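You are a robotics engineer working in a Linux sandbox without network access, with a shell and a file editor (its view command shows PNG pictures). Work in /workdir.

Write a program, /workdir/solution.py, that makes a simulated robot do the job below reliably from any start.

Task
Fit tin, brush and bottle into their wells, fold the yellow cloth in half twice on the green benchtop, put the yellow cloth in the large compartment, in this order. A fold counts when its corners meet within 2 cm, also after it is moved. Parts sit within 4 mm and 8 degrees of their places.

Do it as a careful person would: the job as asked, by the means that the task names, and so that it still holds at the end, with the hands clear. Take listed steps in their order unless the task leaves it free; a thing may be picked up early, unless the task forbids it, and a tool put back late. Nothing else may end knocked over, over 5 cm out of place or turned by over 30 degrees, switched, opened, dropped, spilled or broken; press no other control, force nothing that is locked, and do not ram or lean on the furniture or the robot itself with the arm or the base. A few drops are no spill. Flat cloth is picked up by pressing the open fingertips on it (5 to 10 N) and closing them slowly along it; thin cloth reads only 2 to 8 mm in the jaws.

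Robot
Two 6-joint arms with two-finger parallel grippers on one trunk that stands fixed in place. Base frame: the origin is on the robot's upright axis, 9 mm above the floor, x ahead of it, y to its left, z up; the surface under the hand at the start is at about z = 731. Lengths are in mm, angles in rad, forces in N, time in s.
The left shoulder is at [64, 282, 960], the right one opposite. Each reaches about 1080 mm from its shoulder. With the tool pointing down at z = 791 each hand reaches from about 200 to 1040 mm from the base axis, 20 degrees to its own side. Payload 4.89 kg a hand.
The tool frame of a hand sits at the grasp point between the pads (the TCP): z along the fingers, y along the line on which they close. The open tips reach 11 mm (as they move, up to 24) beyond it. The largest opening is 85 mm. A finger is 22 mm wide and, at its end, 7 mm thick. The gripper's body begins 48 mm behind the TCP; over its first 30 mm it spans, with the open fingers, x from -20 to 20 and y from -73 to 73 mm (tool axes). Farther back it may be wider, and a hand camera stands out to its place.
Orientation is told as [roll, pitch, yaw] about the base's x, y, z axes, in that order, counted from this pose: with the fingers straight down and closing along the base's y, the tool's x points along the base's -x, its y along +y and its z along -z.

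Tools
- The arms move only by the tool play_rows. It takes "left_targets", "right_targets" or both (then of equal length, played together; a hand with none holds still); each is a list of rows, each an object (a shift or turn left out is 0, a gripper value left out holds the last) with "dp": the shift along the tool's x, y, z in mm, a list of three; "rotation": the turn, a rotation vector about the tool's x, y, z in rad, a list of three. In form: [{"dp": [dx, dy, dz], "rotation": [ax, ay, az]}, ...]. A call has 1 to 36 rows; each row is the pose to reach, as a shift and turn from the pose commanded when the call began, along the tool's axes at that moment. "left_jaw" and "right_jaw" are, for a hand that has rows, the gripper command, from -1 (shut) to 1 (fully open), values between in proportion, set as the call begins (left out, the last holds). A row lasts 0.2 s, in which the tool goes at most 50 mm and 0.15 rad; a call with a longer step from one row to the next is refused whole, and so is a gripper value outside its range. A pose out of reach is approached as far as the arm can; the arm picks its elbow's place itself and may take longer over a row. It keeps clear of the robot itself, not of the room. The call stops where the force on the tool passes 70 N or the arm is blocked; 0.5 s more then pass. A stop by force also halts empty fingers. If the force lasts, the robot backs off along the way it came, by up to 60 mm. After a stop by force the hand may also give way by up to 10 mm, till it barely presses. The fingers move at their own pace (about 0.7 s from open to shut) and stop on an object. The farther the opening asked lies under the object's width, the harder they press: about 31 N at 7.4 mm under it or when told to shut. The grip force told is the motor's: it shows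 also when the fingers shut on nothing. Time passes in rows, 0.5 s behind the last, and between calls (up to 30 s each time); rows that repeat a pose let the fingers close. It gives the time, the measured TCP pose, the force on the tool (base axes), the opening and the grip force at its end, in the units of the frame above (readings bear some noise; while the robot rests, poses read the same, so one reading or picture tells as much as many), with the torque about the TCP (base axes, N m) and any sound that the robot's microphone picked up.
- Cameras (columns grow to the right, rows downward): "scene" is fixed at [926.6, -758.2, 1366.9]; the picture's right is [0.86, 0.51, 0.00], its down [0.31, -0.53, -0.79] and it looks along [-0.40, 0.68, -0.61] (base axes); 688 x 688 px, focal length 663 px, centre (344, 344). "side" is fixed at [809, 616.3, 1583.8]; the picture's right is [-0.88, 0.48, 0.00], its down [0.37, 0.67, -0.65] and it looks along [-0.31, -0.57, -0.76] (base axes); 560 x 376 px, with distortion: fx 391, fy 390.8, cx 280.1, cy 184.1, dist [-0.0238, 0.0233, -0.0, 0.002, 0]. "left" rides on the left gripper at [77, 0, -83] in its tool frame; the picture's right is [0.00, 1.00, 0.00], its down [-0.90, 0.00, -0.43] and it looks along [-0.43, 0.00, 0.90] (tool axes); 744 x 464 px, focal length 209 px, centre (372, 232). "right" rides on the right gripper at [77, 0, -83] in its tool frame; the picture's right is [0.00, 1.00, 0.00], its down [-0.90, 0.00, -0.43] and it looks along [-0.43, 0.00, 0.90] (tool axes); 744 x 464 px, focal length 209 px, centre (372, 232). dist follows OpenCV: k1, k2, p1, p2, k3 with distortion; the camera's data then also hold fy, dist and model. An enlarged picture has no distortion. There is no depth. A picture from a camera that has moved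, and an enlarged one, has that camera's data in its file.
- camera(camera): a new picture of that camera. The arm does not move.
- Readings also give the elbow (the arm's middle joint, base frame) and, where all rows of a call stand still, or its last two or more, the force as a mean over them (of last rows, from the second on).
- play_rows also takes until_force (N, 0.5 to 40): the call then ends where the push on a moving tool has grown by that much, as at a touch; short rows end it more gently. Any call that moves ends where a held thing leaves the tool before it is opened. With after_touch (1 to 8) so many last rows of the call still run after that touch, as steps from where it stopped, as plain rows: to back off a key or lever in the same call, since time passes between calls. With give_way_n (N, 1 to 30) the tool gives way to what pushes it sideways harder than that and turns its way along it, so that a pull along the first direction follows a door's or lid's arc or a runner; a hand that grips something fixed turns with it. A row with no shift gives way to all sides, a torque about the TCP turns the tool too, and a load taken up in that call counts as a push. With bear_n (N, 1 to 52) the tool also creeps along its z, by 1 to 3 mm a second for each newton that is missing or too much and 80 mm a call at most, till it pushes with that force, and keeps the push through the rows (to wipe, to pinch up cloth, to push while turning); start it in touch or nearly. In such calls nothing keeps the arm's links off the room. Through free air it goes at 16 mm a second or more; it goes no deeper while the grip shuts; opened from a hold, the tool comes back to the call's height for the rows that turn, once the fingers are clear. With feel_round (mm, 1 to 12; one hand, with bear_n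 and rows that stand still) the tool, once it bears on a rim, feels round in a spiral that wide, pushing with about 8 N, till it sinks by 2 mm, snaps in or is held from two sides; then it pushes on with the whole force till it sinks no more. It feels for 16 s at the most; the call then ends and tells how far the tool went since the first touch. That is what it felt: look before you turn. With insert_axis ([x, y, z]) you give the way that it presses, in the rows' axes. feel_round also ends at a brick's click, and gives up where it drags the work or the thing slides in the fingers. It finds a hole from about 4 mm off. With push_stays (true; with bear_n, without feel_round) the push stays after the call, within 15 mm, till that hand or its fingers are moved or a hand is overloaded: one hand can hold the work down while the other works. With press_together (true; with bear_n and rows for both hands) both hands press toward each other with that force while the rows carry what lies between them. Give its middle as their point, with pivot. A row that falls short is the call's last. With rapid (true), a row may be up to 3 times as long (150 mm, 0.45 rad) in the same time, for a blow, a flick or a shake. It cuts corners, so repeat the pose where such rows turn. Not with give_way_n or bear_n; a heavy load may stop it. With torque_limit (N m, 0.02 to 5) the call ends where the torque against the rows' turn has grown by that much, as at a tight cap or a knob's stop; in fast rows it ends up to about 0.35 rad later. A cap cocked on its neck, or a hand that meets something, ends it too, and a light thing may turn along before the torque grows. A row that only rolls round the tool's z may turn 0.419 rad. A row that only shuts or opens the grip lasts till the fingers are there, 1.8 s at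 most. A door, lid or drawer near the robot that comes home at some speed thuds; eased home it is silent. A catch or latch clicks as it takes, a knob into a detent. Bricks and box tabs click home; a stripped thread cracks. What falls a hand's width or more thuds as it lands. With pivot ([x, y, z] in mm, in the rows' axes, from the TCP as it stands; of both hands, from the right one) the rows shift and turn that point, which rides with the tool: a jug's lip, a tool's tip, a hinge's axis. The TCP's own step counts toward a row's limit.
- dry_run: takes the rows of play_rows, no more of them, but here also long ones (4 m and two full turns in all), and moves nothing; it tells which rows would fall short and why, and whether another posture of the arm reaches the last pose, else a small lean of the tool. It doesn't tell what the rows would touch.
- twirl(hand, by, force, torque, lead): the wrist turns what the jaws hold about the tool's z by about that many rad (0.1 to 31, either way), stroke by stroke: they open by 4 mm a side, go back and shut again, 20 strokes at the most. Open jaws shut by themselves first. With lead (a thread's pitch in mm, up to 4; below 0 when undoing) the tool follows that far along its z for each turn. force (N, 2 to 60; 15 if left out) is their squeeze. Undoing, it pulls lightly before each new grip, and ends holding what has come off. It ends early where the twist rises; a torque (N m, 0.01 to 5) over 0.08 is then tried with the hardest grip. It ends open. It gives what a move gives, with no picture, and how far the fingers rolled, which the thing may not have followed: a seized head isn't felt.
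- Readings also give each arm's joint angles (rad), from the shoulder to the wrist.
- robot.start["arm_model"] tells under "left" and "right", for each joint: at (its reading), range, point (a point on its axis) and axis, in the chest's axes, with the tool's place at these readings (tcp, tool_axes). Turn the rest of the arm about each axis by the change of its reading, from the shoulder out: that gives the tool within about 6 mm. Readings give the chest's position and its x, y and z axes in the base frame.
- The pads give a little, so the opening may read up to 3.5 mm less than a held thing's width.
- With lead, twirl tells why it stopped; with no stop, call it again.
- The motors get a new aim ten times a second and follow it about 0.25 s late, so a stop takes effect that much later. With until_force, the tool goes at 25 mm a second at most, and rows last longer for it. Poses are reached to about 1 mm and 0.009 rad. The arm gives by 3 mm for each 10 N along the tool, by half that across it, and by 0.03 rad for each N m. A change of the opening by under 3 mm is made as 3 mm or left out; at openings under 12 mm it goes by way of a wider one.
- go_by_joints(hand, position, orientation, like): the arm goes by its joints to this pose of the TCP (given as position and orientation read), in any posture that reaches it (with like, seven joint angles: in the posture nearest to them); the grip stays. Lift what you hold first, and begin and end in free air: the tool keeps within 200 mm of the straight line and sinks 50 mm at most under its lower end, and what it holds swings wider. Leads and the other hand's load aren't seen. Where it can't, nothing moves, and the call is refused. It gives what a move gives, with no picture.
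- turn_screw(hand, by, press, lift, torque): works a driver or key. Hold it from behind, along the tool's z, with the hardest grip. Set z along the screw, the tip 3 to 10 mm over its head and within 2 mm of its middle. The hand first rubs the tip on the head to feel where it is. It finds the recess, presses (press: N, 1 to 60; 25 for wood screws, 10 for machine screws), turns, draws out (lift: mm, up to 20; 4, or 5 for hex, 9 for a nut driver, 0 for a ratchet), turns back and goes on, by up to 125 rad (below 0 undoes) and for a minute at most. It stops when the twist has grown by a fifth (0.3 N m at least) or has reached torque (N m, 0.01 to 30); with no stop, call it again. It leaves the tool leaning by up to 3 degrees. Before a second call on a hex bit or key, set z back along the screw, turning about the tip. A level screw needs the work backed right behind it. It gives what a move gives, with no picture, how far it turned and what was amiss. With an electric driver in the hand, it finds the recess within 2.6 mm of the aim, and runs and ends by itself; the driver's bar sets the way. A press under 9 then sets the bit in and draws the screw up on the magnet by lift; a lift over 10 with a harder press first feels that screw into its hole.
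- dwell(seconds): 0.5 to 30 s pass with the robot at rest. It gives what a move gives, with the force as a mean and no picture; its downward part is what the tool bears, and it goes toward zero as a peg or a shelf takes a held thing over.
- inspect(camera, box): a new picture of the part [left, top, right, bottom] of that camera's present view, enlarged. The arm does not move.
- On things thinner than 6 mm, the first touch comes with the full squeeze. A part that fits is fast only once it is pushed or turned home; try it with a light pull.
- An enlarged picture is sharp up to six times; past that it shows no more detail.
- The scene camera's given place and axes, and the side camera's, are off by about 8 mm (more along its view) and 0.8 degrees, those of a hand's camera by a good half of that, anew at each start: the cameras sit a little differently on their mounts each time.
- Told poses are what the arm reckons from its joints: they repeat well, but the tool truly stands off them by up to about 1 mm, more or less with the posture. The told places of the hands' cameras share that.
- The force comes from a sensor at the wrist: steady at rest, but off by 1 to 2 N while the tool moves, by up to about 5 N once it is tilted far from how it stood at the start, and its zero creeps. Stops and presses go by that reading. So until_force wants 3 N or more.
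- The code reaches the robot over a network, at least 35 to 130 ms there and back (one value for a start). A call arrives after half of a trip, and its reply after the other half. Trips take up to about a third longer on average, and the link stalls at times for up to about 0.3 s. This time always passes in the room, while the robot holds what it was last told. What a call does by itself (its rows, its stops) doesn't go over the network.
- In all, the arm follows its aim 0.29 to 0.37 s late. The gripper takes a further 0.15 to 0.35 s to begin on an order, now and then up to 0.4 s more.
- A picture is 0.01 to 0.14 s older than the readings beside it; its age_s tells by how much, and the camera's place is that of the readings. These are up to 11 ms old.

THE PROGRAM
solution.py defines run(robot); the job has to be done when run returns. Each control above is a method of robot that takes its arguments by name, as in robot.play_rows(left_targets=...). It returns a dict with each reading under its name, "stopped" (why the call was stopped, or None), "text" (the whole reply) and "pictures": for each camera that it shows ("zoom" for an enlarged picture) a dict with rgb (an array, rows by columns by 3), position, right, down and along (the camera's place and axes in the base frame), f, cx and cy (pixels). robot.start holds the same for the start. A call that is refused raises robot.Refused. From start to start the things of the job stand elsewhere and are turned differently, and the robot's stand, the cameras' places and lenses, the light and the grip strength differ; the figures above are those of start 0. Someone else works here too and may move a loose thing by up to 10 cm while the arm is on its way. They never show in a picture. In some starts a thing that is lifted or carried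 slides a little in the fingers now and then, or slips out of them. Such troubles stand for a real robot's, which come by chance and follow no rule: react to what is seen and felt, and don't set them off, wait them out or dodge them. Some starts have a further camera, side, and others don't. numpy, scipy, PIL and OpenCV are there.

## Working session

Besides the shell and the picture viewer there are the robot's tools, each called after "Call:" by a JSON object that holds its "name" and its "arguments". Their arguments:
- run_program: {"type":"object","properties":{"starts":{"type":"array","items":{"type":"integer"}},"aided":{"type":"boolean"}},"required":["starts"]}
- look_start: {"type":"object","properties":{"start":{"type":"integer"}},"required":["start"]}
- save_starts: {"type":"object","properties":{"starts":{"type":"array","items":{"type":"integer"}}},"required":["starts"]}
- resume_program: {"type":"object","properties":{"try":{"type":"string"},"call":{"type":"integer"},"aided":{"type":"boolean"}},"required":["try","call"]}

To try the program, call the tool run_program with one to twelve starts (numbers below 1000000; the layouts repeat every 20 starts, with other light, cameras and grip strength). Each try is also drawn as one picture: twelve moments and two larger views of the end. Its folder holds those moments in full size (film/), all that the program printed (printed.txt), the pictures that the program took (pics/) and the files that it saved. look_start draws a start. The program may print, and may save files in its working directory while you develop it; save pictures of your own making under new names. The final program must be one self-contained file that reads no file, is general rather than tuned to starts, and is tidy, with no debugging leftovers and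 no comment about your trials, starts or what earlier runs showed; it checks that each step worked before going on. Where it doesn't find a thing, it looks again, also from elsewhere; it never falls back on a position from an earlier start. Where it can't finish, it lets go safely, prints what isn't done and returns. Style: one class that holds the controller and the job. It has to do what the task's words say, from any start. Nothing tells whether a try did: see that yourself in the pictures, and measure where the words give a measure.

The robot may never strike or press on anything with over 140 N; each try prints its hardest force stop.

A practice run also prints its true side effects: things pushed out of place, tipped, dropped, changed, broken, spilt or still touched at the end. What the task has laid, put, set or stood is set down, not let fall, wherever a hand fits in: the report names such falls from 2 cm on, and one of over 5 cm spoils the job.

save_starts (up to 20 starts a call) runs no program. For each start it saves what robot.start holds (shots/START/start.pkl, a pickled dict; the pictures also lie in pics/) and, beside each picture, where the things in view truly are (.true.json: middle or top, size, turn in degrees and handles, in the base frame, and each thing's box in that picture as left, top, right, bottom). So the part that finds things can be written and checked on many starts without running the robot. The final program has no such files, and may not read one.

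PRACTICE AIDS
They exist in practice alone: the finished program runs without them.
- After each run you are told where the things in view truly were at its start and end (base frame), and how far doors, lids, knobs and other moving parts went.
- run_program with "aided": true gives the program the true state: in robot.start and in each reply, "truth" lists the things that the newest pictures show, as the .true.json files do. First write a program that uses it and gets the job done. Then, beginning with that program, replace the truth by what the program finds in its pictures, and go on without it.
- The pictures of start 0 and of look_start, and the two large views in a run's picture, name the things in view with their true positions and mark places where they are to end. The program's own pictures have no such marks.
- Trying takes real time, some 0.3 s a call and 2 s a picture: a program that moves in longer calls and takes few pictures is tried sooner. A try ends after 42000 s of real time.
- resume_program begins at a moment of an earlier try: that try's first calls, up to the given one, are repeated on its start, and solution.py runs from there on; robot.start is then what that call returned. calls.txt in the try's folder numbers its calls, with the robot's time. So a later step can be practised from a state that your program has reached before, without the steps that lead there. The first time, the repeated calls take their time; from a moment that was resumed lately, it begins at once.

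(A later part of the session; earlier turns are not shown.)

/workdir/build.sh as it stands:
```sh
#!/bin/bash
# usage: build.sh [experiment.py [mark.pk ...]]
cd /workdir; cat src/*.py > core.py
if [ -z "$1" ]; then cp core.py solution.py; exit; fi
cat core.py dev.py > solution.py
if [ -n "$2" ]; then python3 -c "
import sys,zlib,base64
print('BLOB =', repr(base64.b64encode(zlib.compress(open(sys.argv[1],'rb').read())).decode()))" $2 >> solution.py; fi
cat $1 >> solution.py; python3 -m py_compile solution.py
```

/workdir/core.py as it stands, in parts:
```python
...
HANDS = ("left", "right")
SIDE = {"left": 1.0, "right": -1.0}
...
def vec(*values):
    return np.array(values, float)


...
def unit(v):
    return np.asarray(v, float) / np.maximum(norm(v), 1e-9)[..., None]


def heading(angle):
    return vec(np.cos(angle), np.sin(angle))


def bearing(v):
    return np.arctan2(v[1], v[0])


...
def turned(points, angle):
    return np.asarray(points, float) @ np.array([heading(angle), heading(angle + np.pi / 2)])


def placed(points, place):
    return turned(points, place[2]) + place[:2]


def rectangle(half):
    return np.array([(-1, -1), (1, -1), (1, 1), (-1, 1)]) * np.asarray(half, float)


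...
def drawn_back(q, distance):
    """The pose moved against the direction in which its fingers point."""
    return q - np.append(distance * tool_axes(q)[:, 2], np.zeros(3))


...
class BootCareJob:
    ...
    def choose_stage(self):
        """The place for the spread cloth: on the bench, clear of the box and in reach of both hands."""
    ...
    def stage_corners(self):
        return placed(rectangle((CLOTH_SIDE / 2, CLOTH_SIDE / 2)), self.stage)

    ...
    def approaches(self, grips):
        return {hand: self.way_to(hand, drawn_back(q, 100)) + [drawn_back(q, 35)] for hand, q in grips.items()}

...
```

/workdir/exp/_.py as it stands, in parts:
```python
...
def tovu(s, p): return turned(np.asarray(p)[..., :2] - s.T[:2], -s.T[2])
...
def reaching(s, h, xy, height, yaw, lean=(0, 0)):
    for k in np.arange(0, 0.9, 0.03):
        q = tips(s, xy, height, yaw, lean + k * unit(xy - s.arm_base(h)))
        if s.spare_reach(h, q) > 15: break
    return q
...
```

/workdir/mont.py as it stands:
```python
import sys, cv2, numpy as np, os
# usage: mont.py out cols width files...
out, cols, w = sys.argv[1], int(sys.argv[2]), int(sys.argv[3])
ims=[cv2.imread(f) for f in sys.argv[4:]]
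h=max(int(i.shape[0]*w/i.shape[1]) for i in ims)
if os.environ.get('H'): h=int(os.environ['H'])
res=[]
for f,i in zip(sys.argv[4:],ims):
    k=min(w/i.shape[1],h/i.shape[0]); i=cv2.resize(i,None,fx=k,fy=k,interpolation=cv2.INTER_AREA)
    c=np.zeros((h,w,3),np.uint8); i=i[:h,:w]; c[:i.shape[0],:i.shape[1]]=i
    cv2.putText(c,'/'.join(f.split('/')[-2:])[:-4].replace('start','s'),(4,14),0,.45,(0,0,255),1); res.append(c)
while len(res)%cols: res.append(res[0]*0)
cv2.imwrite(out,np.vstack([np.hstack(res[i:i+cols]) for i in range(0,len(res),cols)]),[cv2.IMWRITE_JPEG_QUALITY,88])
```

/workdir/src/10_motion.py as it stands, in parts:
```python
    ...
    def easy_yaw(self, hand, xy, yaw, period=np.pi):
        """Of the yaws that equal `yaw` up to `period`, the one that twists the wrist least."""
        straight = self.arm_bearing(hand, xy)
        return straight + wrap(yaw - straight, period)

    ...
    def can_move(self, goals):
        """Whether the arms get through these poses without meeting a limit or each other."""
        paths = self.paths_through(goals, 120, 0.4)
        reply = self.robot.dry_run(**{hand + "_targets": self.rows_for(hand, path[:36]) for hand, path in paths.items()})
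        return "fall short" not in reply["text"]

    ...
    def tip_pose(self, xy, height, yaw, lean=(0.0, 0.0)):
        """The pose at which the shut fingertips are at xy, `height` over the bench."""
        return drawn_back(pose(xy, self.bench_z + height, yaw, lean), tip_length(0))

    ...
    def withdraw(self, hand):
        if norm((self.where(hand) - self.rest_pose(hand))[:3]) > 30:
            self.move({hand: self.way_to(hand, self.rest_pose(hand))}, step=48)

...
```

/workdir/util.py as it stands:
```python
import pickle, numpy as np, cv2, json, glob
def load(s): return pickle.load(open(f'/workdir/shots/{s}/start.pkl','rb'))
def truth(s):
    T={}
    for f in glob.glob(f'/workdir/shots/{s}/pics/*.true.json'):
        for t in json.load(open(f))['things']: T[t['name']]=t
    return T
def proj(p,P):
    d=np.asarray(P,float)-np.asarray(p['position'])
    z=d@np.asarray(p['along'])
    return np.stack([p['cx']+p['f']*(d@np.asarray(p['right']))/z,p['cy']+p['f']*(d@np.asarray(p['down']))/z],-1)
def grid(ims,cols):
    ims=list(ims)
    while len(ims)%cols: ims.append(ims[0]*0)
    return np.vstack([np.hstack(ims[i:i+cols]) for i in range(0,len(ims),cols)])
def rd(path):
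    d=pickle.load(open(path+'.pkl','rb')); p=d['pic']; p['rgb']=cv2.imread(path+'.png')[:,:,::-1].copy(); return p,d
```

Call:
{"name": "resume_program", "arguments": {"try": "020_start0", "call": 277, "aided": true}}

```text
start 0: the program ran to its end; ended at 889 s after 52 calls; force stops 0; side effects: none; picture: runs/023_start0/film.png
truly, at the start (base frame, mm): red balm tin middle [557.0, 405.0, 743.0], turned 30.0 degrees; boot brush middle [581.0, 296.0, 745.0], turned 75.0 degrees; small oil bottle middle [532.0, 163.0, 764.0], turned -27.0 degrees; yellow cloth middle [764.0, 230.0, 752.0], its own corners [[713.0, 371.0, 736.0], [737.0, 219.0, 731.0], [889.0, 146.0, 731.0], [675.0, 188.0, 731.0]], 28% lying open; green benchtop top [816.0, -4.0, 731.0], turned -86.0 degrees; large compartment top [644.0, -351.0, 735.0], turned -86.0 degrees; black care box middle [684.0, -348.0, 746.0], turned -86.0 degrees
truly, at the end (base frame, mm): red balm tin middle [557.0, 405.0, 743.0], turned 30.0 degrees; boot brush middle [476.0, 543.0, 745.0], turned 35.0 degrees; small oil bottle middle [576.0, 549.0, 764.0], turned 20.0 degrees; yellow cloth middle [639.0, -344.0, 739.0], its own corners [[567.0, -280.0, 744.0], [561.0, -270.0, 740.0], [557.0, -272.0, 741.0], [574.0, -281.0, 753.0]], 26% lying open; green benchtop top [816.0, -4.0, 731.0], turned -86.0 degrees; large compartment top [644.0, -351.0, 735.0], turned -86.0 degrees; black care box middle [684.0, -348.0, 746.0], turned -86.0 degrees
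```

Call:
{"name": "resume_program", "arguments": {"try": "020_start0", "call": 277, "aided": true}}

```text
start 0: the program ran to its end; ended at 883 s after 54 calls; force stops 0; side effects: none; picture: runs/024_start0/film.png
truly, at the start (base frame, mm): red balm tin middle [557.0, 405.0, 743.0], turned 30.0 degrees; boot brush middle [581.0, 296.0, 745.0], turned 75.0 degrees; small oil bottle middle [532.0, 163.0, 764.0], turned -27.0 degrees; yellow cloth middle [764.0, 230.0, 752.0], its own corners [[713.0, 371.0, 736.0], [737.0, 219.0, 731.0], [889.0, 146.0, 731.0], [675.0, 188.0, 731.0]], 28% lying open; green benchtop top [816.0, -4.0, 731.0], turned -86.0 degrees; large compartment top [644.0, -351.0, 735.0], turned -86.0 degrees; black care box middle [684.0, -348.0, 746.0], turned -86.0 degrees
truly, at the end (base frame, mm): red balm tin middle [557.0, 405.0, 743.0], turned 30.0 degrees; boot brush middle [476.0, 543.0, 745.0], turned 35.0 degrees; small oil bottle middle [576.0, 549.0, 764.0], turned 20.0 degrees; yellow cloth middle [619.0, -268.0, 742.0], its own corners [[585.0, -436.0, 741.0], [535.0, -147.0, 733.0], [530.0, -127.0, 738.0], [616.0, -360.0, 736.0]], 47% lying open; green benchtop top [816.0, -4.0, 731.0], turned -86.0 degrees; large compartment top [644.0, -351.0, 735.0], turned -86.0 degrees; black care box middle [684.0, -348.0, 746.0], turned -86.0 degrees
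```

Call:
{"name": "resume_program", "arguments": {"try": "020_start0", "call": 277, "aided": true}}

```text
start 0: the program ran to its end; ended at 937 s after 71 calls; force stops 0; side effects: none; picture: runs/025_start0/film.png
truly, at the start (base frame, mm): red balm tin middle [557.0, 405.0, 743.0], turned 30.0 degrees; boot brush middle [581.0, 296.0, 745.0], turned 75.0 degrees; small oil bottle middle [532.0, 163.0, 764.0], turned -27.0 degrees; yellow cloth middle [764.0, 230.0, 752.0], its own corners [[713.0, 371.0, 736.0], [737.0, 219.0, 731.0], [889.0, 146.0, 731.0], [675.0, 188.0, 731.0]], 28% lying open; green benchtop top [816.0, -4.0, 731.0], turned -86.0 degrees; large compartment top [644.0, -351.0, 735.0], turned -86.0 degrees; black care box middle [684.0, -348.0, 746.0], turned -86.0 degrees
truly, at the end (base frame, mm): red balm tin middle [557.0, 405.0, 743.0], turned 30.0 degrees; boot brush middle [476.0, 543.0, 745.0], turned 35.0 degrees; small oil bottle middle [576.0, 549.0, 764.0], turned 20.0 degrees; yellow cloth middle [626.0, -269.0, 741.0], its own corners [[577.0, -435.0, 745.0], [547.0, -140.0, 733.0], [544.0, -126.0, 738.0], [573.0, -402.0, 735.0]], 49% lying open; green benchtop top [816.0, -4.0, 731.0], turned -86.0 degrees; large compartment top [644.0, -351.0, 735.0], turned -86.0 degrees; black care box middle [684.0, -348.0, 746.0], turned -86.0 degrees
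```

```bash
cd /workdir; for n in 023 024 025; do sed 's/top [0-9.]* //' runs/${n}_start0/log.txt | cut -c1-180; done; F=""; for n in 023 024 025; do R=runs/${n}_start0; F="$F $(ls $R/d*.png | head -1) $(ls $R/v*.png | sed -n 2p) $(ls $R/t*.png | tail -1) $(ls $R/v*.png | tail -1)"; done; H=280 python3 mont.py view/m.jpg 4 400 $F
```

```text
{'low': 14}
   TEXT 3 ['right hand(row 12: the arm would meet the other arm; short by 6.0 mm and 0.017 rad; a']
   TEXT 4 ['right hand(row 16: the arm would meet the other arm; short by 85.0 mm and 0.0 rad; an']
   TEXT 5 ['right hand(row 17: the arm would meet the other arm; short by 20.0 mm and 0.0 rad; an']
   splay 0.30000000000000004
[16 811s] pinch: (-293 -79 29) (-278 193 5) (-285 197 9) (-286 -80 7) open 0.48 | l(-158 -82 3) w2.9 F[ 0 -1  7] r(-279 -78 2) w3.2 F[ 1 -2  7]
[19 817s] down: (-281 174 38) (-280 202 8) (-287 198 9) (-275 172 16) open 0.25 | l(-150 172 10) w2.9 F[1 0 0] r(-269 173 11) w3.2 F[ 0 -1  3]
SEE [29 836s] (-275 235 11) (-277 228 8) (-283 225 8) (-268 222 23) open 0.26 quad [160. 161. 153. 157.] stray 8 [0. 2. 3. 8.] [7, 8, 14, 19, 19, 22]
MARK twice call 29
[32 846s] pressed: (-275 235 0) (-277 228 0) (-284 226 0) (-272 234 0) open 0.26 | l(-276 233 1) w0.0 F[-2 -1 15] r(-460 -676 252) w20.3 F[ 0 -1  1]
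[33 848s] patted 15 15: (-275 235 7) (-279 229 5) (-285 227 5) (-272 232 17) open 0.26 | l(-277 234 44) w0.0 F[0 0 0] r(-459 -675 252) w20.3 F[ 0 -1  1]
[6, 8, 11, 14, 14, 19]
[43 870s] pinch: (-282 237 7) (-284 233 5) (-290 230 5) (-278 232 17) open 0.23 | l(-360 740 255) w0.0 F[1 0 0] r(-224 109 2) w10.4 F[-1 -3  8]
SEE [52 889s] (-267 -257 12) (-272 -247 8) (-277 -249 9) (-260 -259 21) open 0.26 quad [157. 160. 162. 168.] stray 9 [-1.  3.  9.  4.] [5, 11, 12, 13, 21, 23]
END 888.7 real 258.4662010669708 cpu 1.391898818
{'low': 15, 'lean': 0.45, 'sweep': False}
   TEXT 3 ['right hand(row 12: the arm would meet the other arm; short by 7.0 mm and 0.017 rad; a']
   TEXT 4 ['right hand(row 16: the arm would meet the other arm; short by 85.0 mm and 0.0 rad; an']
   TEXT 5 ['right hand(row 17: the arm would meet the other arm; short by 21.0 mm and 0.0 rad; an']
   TEXT 6 ['right hand(row 20: the arm would meet the other arm; short by 41.0 mm and 0.14 rad; a']
   TEXT 7 ['left hand (row 13: joint 3 at its end (1 is at the shoulder); short by 33.0 mm and 0.']
   TEXT 8 ['left hand (row 13: joint 3 at its end (1 is at the shoulder); short by 33.0 mm and 0.']
   TEXT 9 ['left hand (row 13: joint 3 at its end (1 is at the shoulder); short by 33.0 mm and 0.']
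   TEXT 10 ['left hand (row 13: joint 3 at its end (1 is at the shoulder); short by 33.0 mm and 0.']
   TEXT 11 ['left hand (row 13: joint 3 at its end (1 is at the shoulder); short by 35.0 mm and 0.']
   splay 0.8
   TEXT 13 ['left hand (row 1: joint 3 at its end (1 is at the shoulder); short by 11.0 mm and 0.0']
[21 814s] pinch: (-297 -80 27) (-276 193 5) (-283 197 9) (-289 -80 3) open 0.48 | l(-157 -82 5) w0.0 F[2 0 8] r(-280 -78 2) w2.9 F[ 0 -1  7]
SEE [30 830s] (-296 -103 20) (-276 193 5) (-283 197 9) (-291 -96 0) open 0.5 quad [314. 156. 311. 153.] stray 8 [1. 8. 3. 5.] [9, 22, 291, 294, 298, 301]
MARK twice call 30
[33 840s] pressed: (-296 -103 20) (-276 193 0) (-285 199 0) (-291 -96 0) open 0.5 | l(-280 194 1) w0.0 F[-3  1 15] r(-458 -676 254) w23.9 F[ 0 -1  2]
[34 842s] patted 15 15: (-296 -103 20) (-276 193 3) (-285 200 6) (-291 -96 0) open 0.5 | l(-281 194 44) w0.0 F[0 0 0] r(-458 -676 254) w23.9 F[ 0 -1  2]
[12, 22, 291, 297, 298, 304]
[44 864s] pinch: (-261 -99 37) (-276 194 3) (-285 200 6) (-279 -92 1) open 0.46 | l(-358 740 256) w0.0 F[1 0 0] r(-219 -72 2) w2.9 F[ 1 -2  7]
SEE [54 883s] (-260 -414 9) (-290 -123 1) (-293 -102 6) (-224 -341 4) open 0.47 quad [323. 152. 290. 160.] stray 22 [22. -1.  3.  9.] [21, 82, 228, 248, 293, 314]
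END 883.0 real 249.0088882446289 cpu 1.246748635
{'low': 14, 'insets': (12, 38)}
[5 796s] pressed: (-300 -109 5) (-278 194 5) (-285 198 9) (-302 -105 0) open 0.51 | l(-360 740 255) w85.1 F[1 0 1] r(-290 -100 6) w0.0 F[0 0 2]
[6 798s] patted 5 5: (-299 -108 13) (-278 194 5) (-285 198 9) (-299 -103 1) open 0.51 | l(-360 740 256) w85.1 F[1 0 1] r(-289 -100 49) w0.0 F[ 0 -1  1]
[9 809s] pressed: (-301 -109 0) (-278 194 5) (-285 198 9) (-302 -106 0) open 0.51 | l(-360 740 256) w85.1 F[1 0 0] r(-290 -100 2) w0.0 F[-1 -2  7]
[10 812s] patted 5 30: (-299 -109 10) (-278 194 5) (-285 198 9) (-301 -104 0) open 0.51 | l(-360 740 256) w85.1 F[1 0 0] r(-290 -100 47) w0.0 F[ 0 -1  0]
[13 818s] pressed: (-300 -109 0) (-278 194 5) (-285 198 9) (-302 -106 0) open 0.51 | l(-361 740 256) w85.1 F[0 0 0] r(-289 -100 2) w0.0 F[-5 -3 24]
[14 820s] patted 25 8: (-299 -109 10) (-278 194 5) (-285 198 9) (-301 -104 0) open 0.51 | l(-360 740 256) w85.1 F[0 0 0] r(-290 -100 40) w0.0 F[ 0 -1  1]
[17 831s] pressed: (-299 -109 0) (-278 194 5) (-285 198 9) (-301 -106 0) open 0.51 | l(-361 740 256) w85.1 F[1 0 0] r(-289 -99 1) w0.0 F[-8 -3 36]
[18 833s] patted 25 30: (-299 -109 10) (-278 194 5) (-285 198 9) (-300 -104 0) open 0.51 | l(-360 740 256) w85.1 F[0 0 0] r(-291 -100 41) w0.0 F[ 0 -1  1]
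   TEXT 20 ['left hand (row 12: the arm would meet the other arm; short by 11.0 mm and 0.052 rad; ', 'right hand(row 12: the arm would meet the other arm; short by 9.0 mm and 0.017
   TEXT 21 ['left hand (row 14: the arm would meet the other arm; short by 15.0 mm and 0.0 rad; an', 'right hand(row 15: the arm would meet the other arm; short by 29.0 mm and 0.07
   TEXT 22 ['right hand(row 16: the arm would meet the other arm; short by 30.0 mm and 0.0 rad; an']
   TEXT 23 ['left hand (row 13: joint 3 at its end (1 is at the shoulder); short by 4.0 mm and 0.0', 'right hand(row 19: the arm would meet the other arm; short by 23.0 mm and 0.0 
   TEXT 24 ['left hand (row 13: joint 3 at its end (1 is at the shoulder); short by 35.0 mm and 0.']
   TEXT 25 ['left hand (row 13: joint 3 at its end (1 is at the shoulder); short by 37.0 mm and 0.']
   TEXT 26 ['left hand (row 13: joint 3 at its end (1 is at the shoulder); short by 36.0 mm and 0.']
   TEXT 27 ['left hand (row 13: joint 3 at its end (1 is at the shoulder); short by 36.0 mm and 0.']
   TEXT 28 ['left hand (row 13: joint 3 at its end (1 is at the shoulder); short by 38.0 mm and 0.']
   splay 0.8
   TEXT 30 ['left hand (row 1: joint 3 at its end (1 is at the shoulder); short by 14.0 mm and 0.0']
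[38 867s] pinch: (-293 -84 28) (-275 193 5) (-282 197 9) (-299 -78 1) open 0.47 | l(-153 -81 5) w0.0 F[4 0 8] r(-260 -79 3) w6.5 F[ 1 -3  7]
SEE [47 884s] (-304 -108 9) (-275 193 5) (-282 197 9) (-304 -94 0) open 0.5 quad [311. 152. 313. 155.] stray 9 [-0.  9.  5.  5.] [9, 16, 290, 293, 303, 306]
MARK twice call 47
[50 893s] pressed: (-304 -108 9) (-279 199 0) (-285 199 0) (-304 -94 0) open 0.5 | l(-278 193 1) w0.0 F[-4  2 24] r(-461 -674 255) w23.9 F[ 0 -1  2]
[51 896s] patted 15 15: (-304 -108 9) (-279 198 5) (-285 200 5) (-304 -94 0) open 0.5 | l(-280 194 45) w0.0 F[1 0 0] r(-461 -674 255) w23.9 F[ 0 -1  2]
[6, 16, 294, 296, 307, 309]
[61 918s] pinch: (-278 -72 50) (-279 198 5) (-285 200 5) (-298 -90 14) open 0.46 | l(-361 741 256) w0.0 F[1 0 0] r(-225 -72 1) w2.9 F[ 0 -2  6]
SEE [71 937s] (-268 -413 13) (-277 -116 1) (-279 -102 6) (-270 -380 3) open 0.49 quad [312. 154. 302. 157.] stray 17 [17. 13.  4.  4.] [15, 35, 263, 278, 297, 311]
END 937.0 real 337.23402738571167 cpu 1.275092017
```

View /workdir/view/m.jpg

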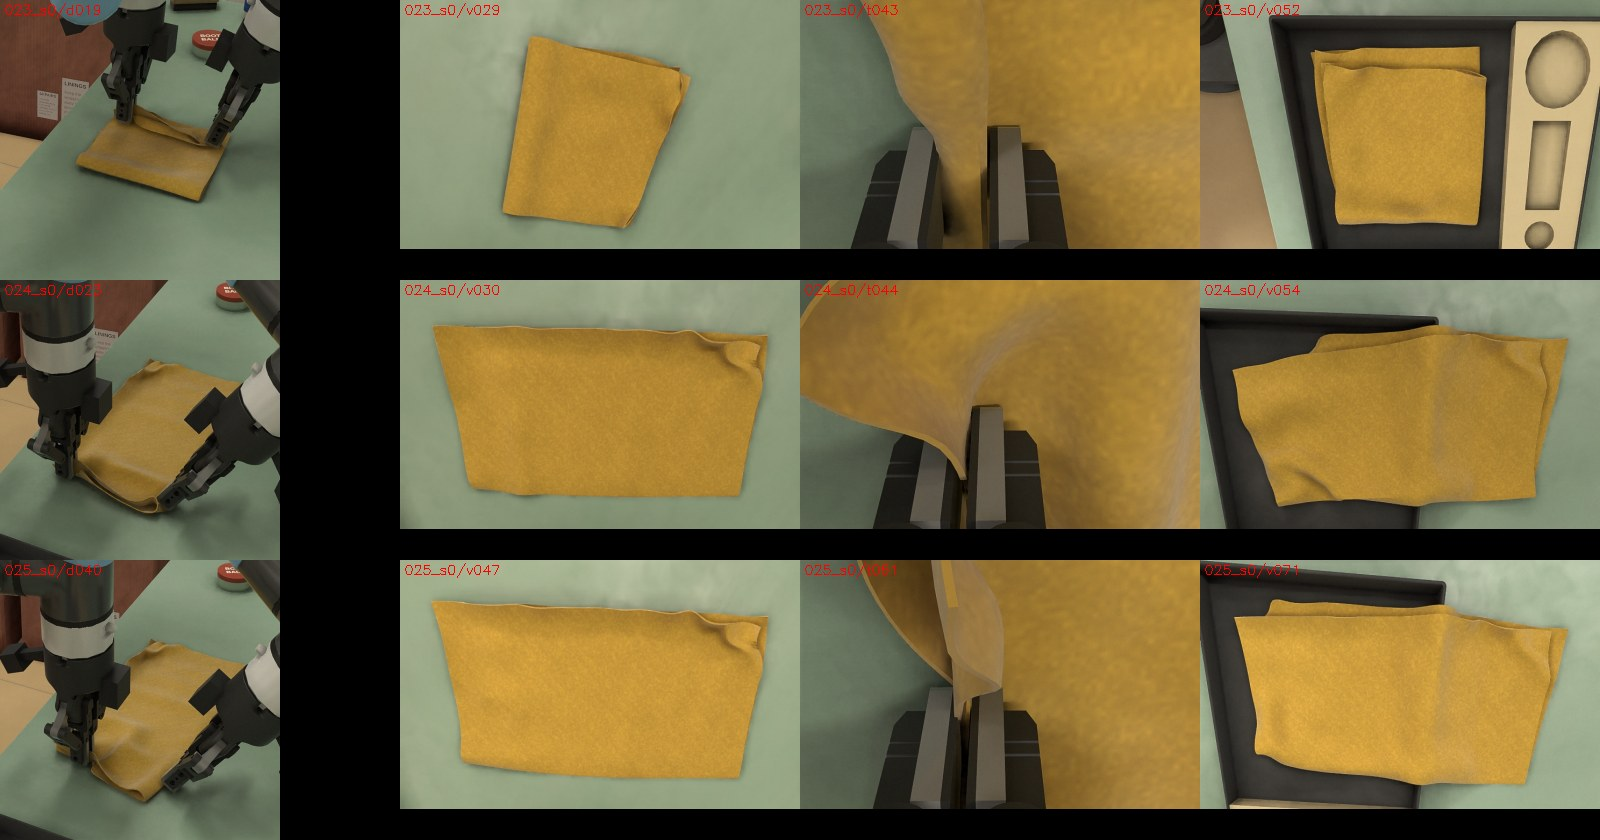

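```bash
cd /workdir; python3 - <<'E'
import util, numpy as np
L=[]
for i in range(20):
    T=util.truth(i); b=[t for n,t in T.items() if 'benchtop' in n][0]; x=[t for n,t in T.items() if 'care box' in n][0]
    L.append((*b['top'], b['yaw'], *x['centre'][:2]))
open('exp/k1.py','w').write('LAY = '+repr(L)+'''
def plan(s, hands, carried, targets, splays, insets, depth=31, gap=40):
    way = unit((targets - carried).sum(axis=0)); across = turned(way, np.pi / 2); across *= np.sign(across @ (carried[1] - carried[0])); arcs = {}; grips = {}
    for hand, corner, target, inward, inset, splay in zip(hands, carried, targets, (across, -across), insets, splays):
        yaw = s.easy_yaw(hand, (corner + target) / 2, bearing(inward), 2 * np.pi)
        P = lambda share, h: s.tip_pose(corner + inset * inward + 11 * way + share * (target - corner), h, yaw, splay * inward)
        grips[hand] = P(0, 0); arcs[hand] = [P(0.5, 100), P(0.98, 5), P(0.98, 100)]
    return s.can_move({hand: path + arcs[hand] for hand, path in s.approaches(grips).items()})
@guarded
def run(s):
    global log
    for h in HANDS: s.withdraw(h)
    real = log; log = lambda *a: None
    for i, (x, y, z, yaw, bx, by) in enumerate(LAY):
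        a = np.radians(yaw + 90); s.bench_z = z; s.T = vec(x, y, a); s.bench = placed(rectangle((345, 610)), s.T); s.box = vec(*(vec(bx, by) + 103 * heading(a)), a)
        s.choose_stage(); c = s.stage_corners(); half = 152; out = []
        for splay, w in ((np.pi / 4, 275), (0, 235), (np.pi / 4, 337)):
          for LEAN in (0.7, 0.5, 0.3, 0):
            def holding(hand, ahead, height, laid):
                lean = (1 - laid) * vec(0, -SIDE[hand] * splay) + laid * LEAN * heading(-SIDE[hand] * splay)
                return s.reaching(hand, placed((ahead, SIDE[hand] * w / 2), s.stage), height, a - SIDE[hand] * (np.pi / 2 + laid * splay), turned(lean, a))
            if s.can_move({h: [holding(h, *p) for p in ((half + 25, 335, 0), (half - 45, 225, .1), (55 - half, 40, .9), (25 - half, 15, 1))] + [drawn_back(holding(h, 25 - half, 15, 1), 50)] for h in HANDS}): break
          else: LEAN = None
          out.append(LEAN)
        f1 = plan(s, HANDS, c[[2, 1]], c[[3, 0]], (0, 0), (15, 15))
        c[1] = (c[0] + c[1]) / 2; c[2] = (c[2] + c[3]) / 2; res = []
        for hands in (HANDS, HANDS[::-1]):
            for share in (1, 0.5, 0):
                res.append(''.join(str(k) if plan(s, hands, c[[1, 0]], c[[2, 3]], (0.1 * k * share, 0.1 * k * (1 - share)), (15, 14)) else '.' for k in range(6)))
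        real(i, 'robot', tovu(s, vec(0, 0)).round(), 'yaw', round(yaw + 90), 'stage', tovu(s, s.stage).round(), 'lay', out, 'f1', f1, ' '.join(res))
    log = real
''')
E
cat exp/cl.py exp/k1.py > exp/_.py; ./build.sh exp/_.py
```

```text
(no output)
```

Call:
{"name": "run_program", "arguments": {"starts": [0], "aided": true}}

```text
start 0: the program ran to its end; ended at 60 s after 831 calls; force stops 0; side effects: none; picture: runs/026_start0/film.png
truly, at the start (base frame, mm): red balm tin middle [557.0, 405.0, 743.0], turned 30.0 degrees; boot brush middle [581.0, 296.0, 745.0], turned 75.0 degrees; small oil bottle middle [532.0, 163.0, 764.0], turned -27.0 degrees; yellow cloth middle [764.0, 230.0, 752.0], its own corners [[713.0, 371.0, 736.0], [737.0, 219.0, 731.0], [889.0, 146.0, 731.0], [675.0, 188.0, 731.0]], 28% lying open; green benchtop top [816.0, -4.0, 731.0], turned -86.0 degrees; large compartment top [644.0, -351.0, 735.0], turned -86.0 degrees; black care box middle [684.0, -348.0, 746.0], turned -86.0 degrees
truly, at the end (base frame, mm): red balm tin middle [557.0, 405.0, 743.0], turned 30.0 degrees; boot brush middle [581.0, 296.0, 745.0], turned 75.0 degrees; small oil bottle middle [532.0, 163.0, 764.0], turned -27.0 degrees; yellow cloth middle [764.0, 230.0, 752.0], its own corners [[713.0, 371.0, 736.0], [737.0, 219.0, 731.0], [889.0, 146.0, 731.0], [675.0, 188.0, 731.0]], 28% lying open; green benchtop top [816.0, -4.0, 731.0], turned -86.0 degrees; large compartment top [644.0, -351.0, 735.0], turned -86.0 degrees
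```

```bash
cd /workdir; cat runs/026_start0/log.txt
```

```text
0 robot [-814.   61.] yaw 4 stage [-144.   41.] lay [0.7, 0.7, 0.7] f1 True ...3.. ...345 ...345 .1.3.. .1.345 .1.345
1 robot [-826.  137.] yaw 6 stage [-136.   37.] lay [0.7, 0.7, 0.7] f1 True ...... ...3.. ...345 ...34. ...345 ...345
2 robot [-800.   97.] yaw -13 stage [-160.  177.] lay [0.5, 0.7, 0.3] f1 True .1.3.. ...345 ....45 ...345 ...345 ...345
3 robot [-681.   65.] yaw 5 stage [-41.  25.] lay [0.7, 0.7, 0.5] f1 True ...34. ...345 ...345 ...34. .1.345 .1.345
4 robot [-821.    3.] yaw 7 stage [-151.   23.] lay [0.5, 0.7, 0.5] f1 True ...345 ...345 ...345 0..... 0..3.. 0..345
5 robot [-783.   16.] yaw 12 stage [-113.   36.] lay [0.3, 0.7, 0.3] f1 True ...345 ...345 ...345 0..... 0..... 0..345
6 robot [-852.  -14.] yaw 13 stage [-162.   26.] lay [0.3, 0.7, 0.3] f1 False 0..345 0..345 0...45 ...... ...... ......
7 robot [-666.   51.] yaw 9 stage [-6. 31.] lay [0.5, 0.7, 0.5] f1 True ...345 ...345 ...345 .1.... .1.345 .1.345
8 robot [-758.   11.] yaw -12 stage [-118.   91.] lay [0.5, 0.7, 0.5] f1 True .1.3.. ...345 ....45 ...345 ...345 ...345
9 robot [-740.   83.] yaw -6 stage [-80. 103.] lay [0.7, 0.7, 0.5] f1 True ...... ...345 ...345 ...345 ...345 ...345
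10 robot [-743.   46.] yaw -2 stage [-73.  26.] lay [0.7, 0.7, 0.7] f1 True 0..... 0..34. 0..345 ...345 ...345 ...345
11 robot [-810.    6.] yaw 5 stage [-140.   26.] lay [0.7, 0.7, 0.5] f1 True 0..34. 0..345 0..345 ...... ...34. ...345
12 robot [-711.  106.] yaw -6 stage [-41. 126.] lay [0.7, 0.7, 0.7] f1 True ...... ...34. ...345 ...345 ..2345 ...345
13 robot [-844.   55.] yaw -14 stage [-164.  255.] lay [0.7, 0.7, 0.7] f1 True ...... ...... ...... ...... ...... ..2345
14 robot [-778.  106.] yaw -10 stage [-128.  166.] lay [0.7, 0.7, 0.5] f1 True ...... ...345 ....45 ...345 ...345 ...345
15 robot [-747.   69.] yaw -9 stage [-97. 109.] lay [0.5, 0.7, 0.5] f1 True ...... ...345 ...345 ...345 ...345 ...345
16 robot [-764.   42.] yaw 10 stage [-104.   22.] lay [0.5, 0.7, 0.3] f1 True ...345 ...345 ...345 ...... .1.34. .1.345
17 robot [-726.    4.] yaw 6 stage [-56.  24.] lay [0.7, 0.7, 0.5] f1 True ...345 ...345 ...345 0..... 0..3.. 0..345
18 robot [-720.   87.] yaw -7 stage [-60. 127.] lay [0.7, 0.7, 0.5] f1 True ...... ...345 ...345 ...345 ...345 ...345
19 robot [-716.   39.] yaw 8 stage [-56.  19.] lay [0.7, 0.7, 0.5] f1 True ...345 ...345 ...345 01.... 01.345 0..345
END 6.8 real 221.15599417686462 cpu 11.562505758
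```

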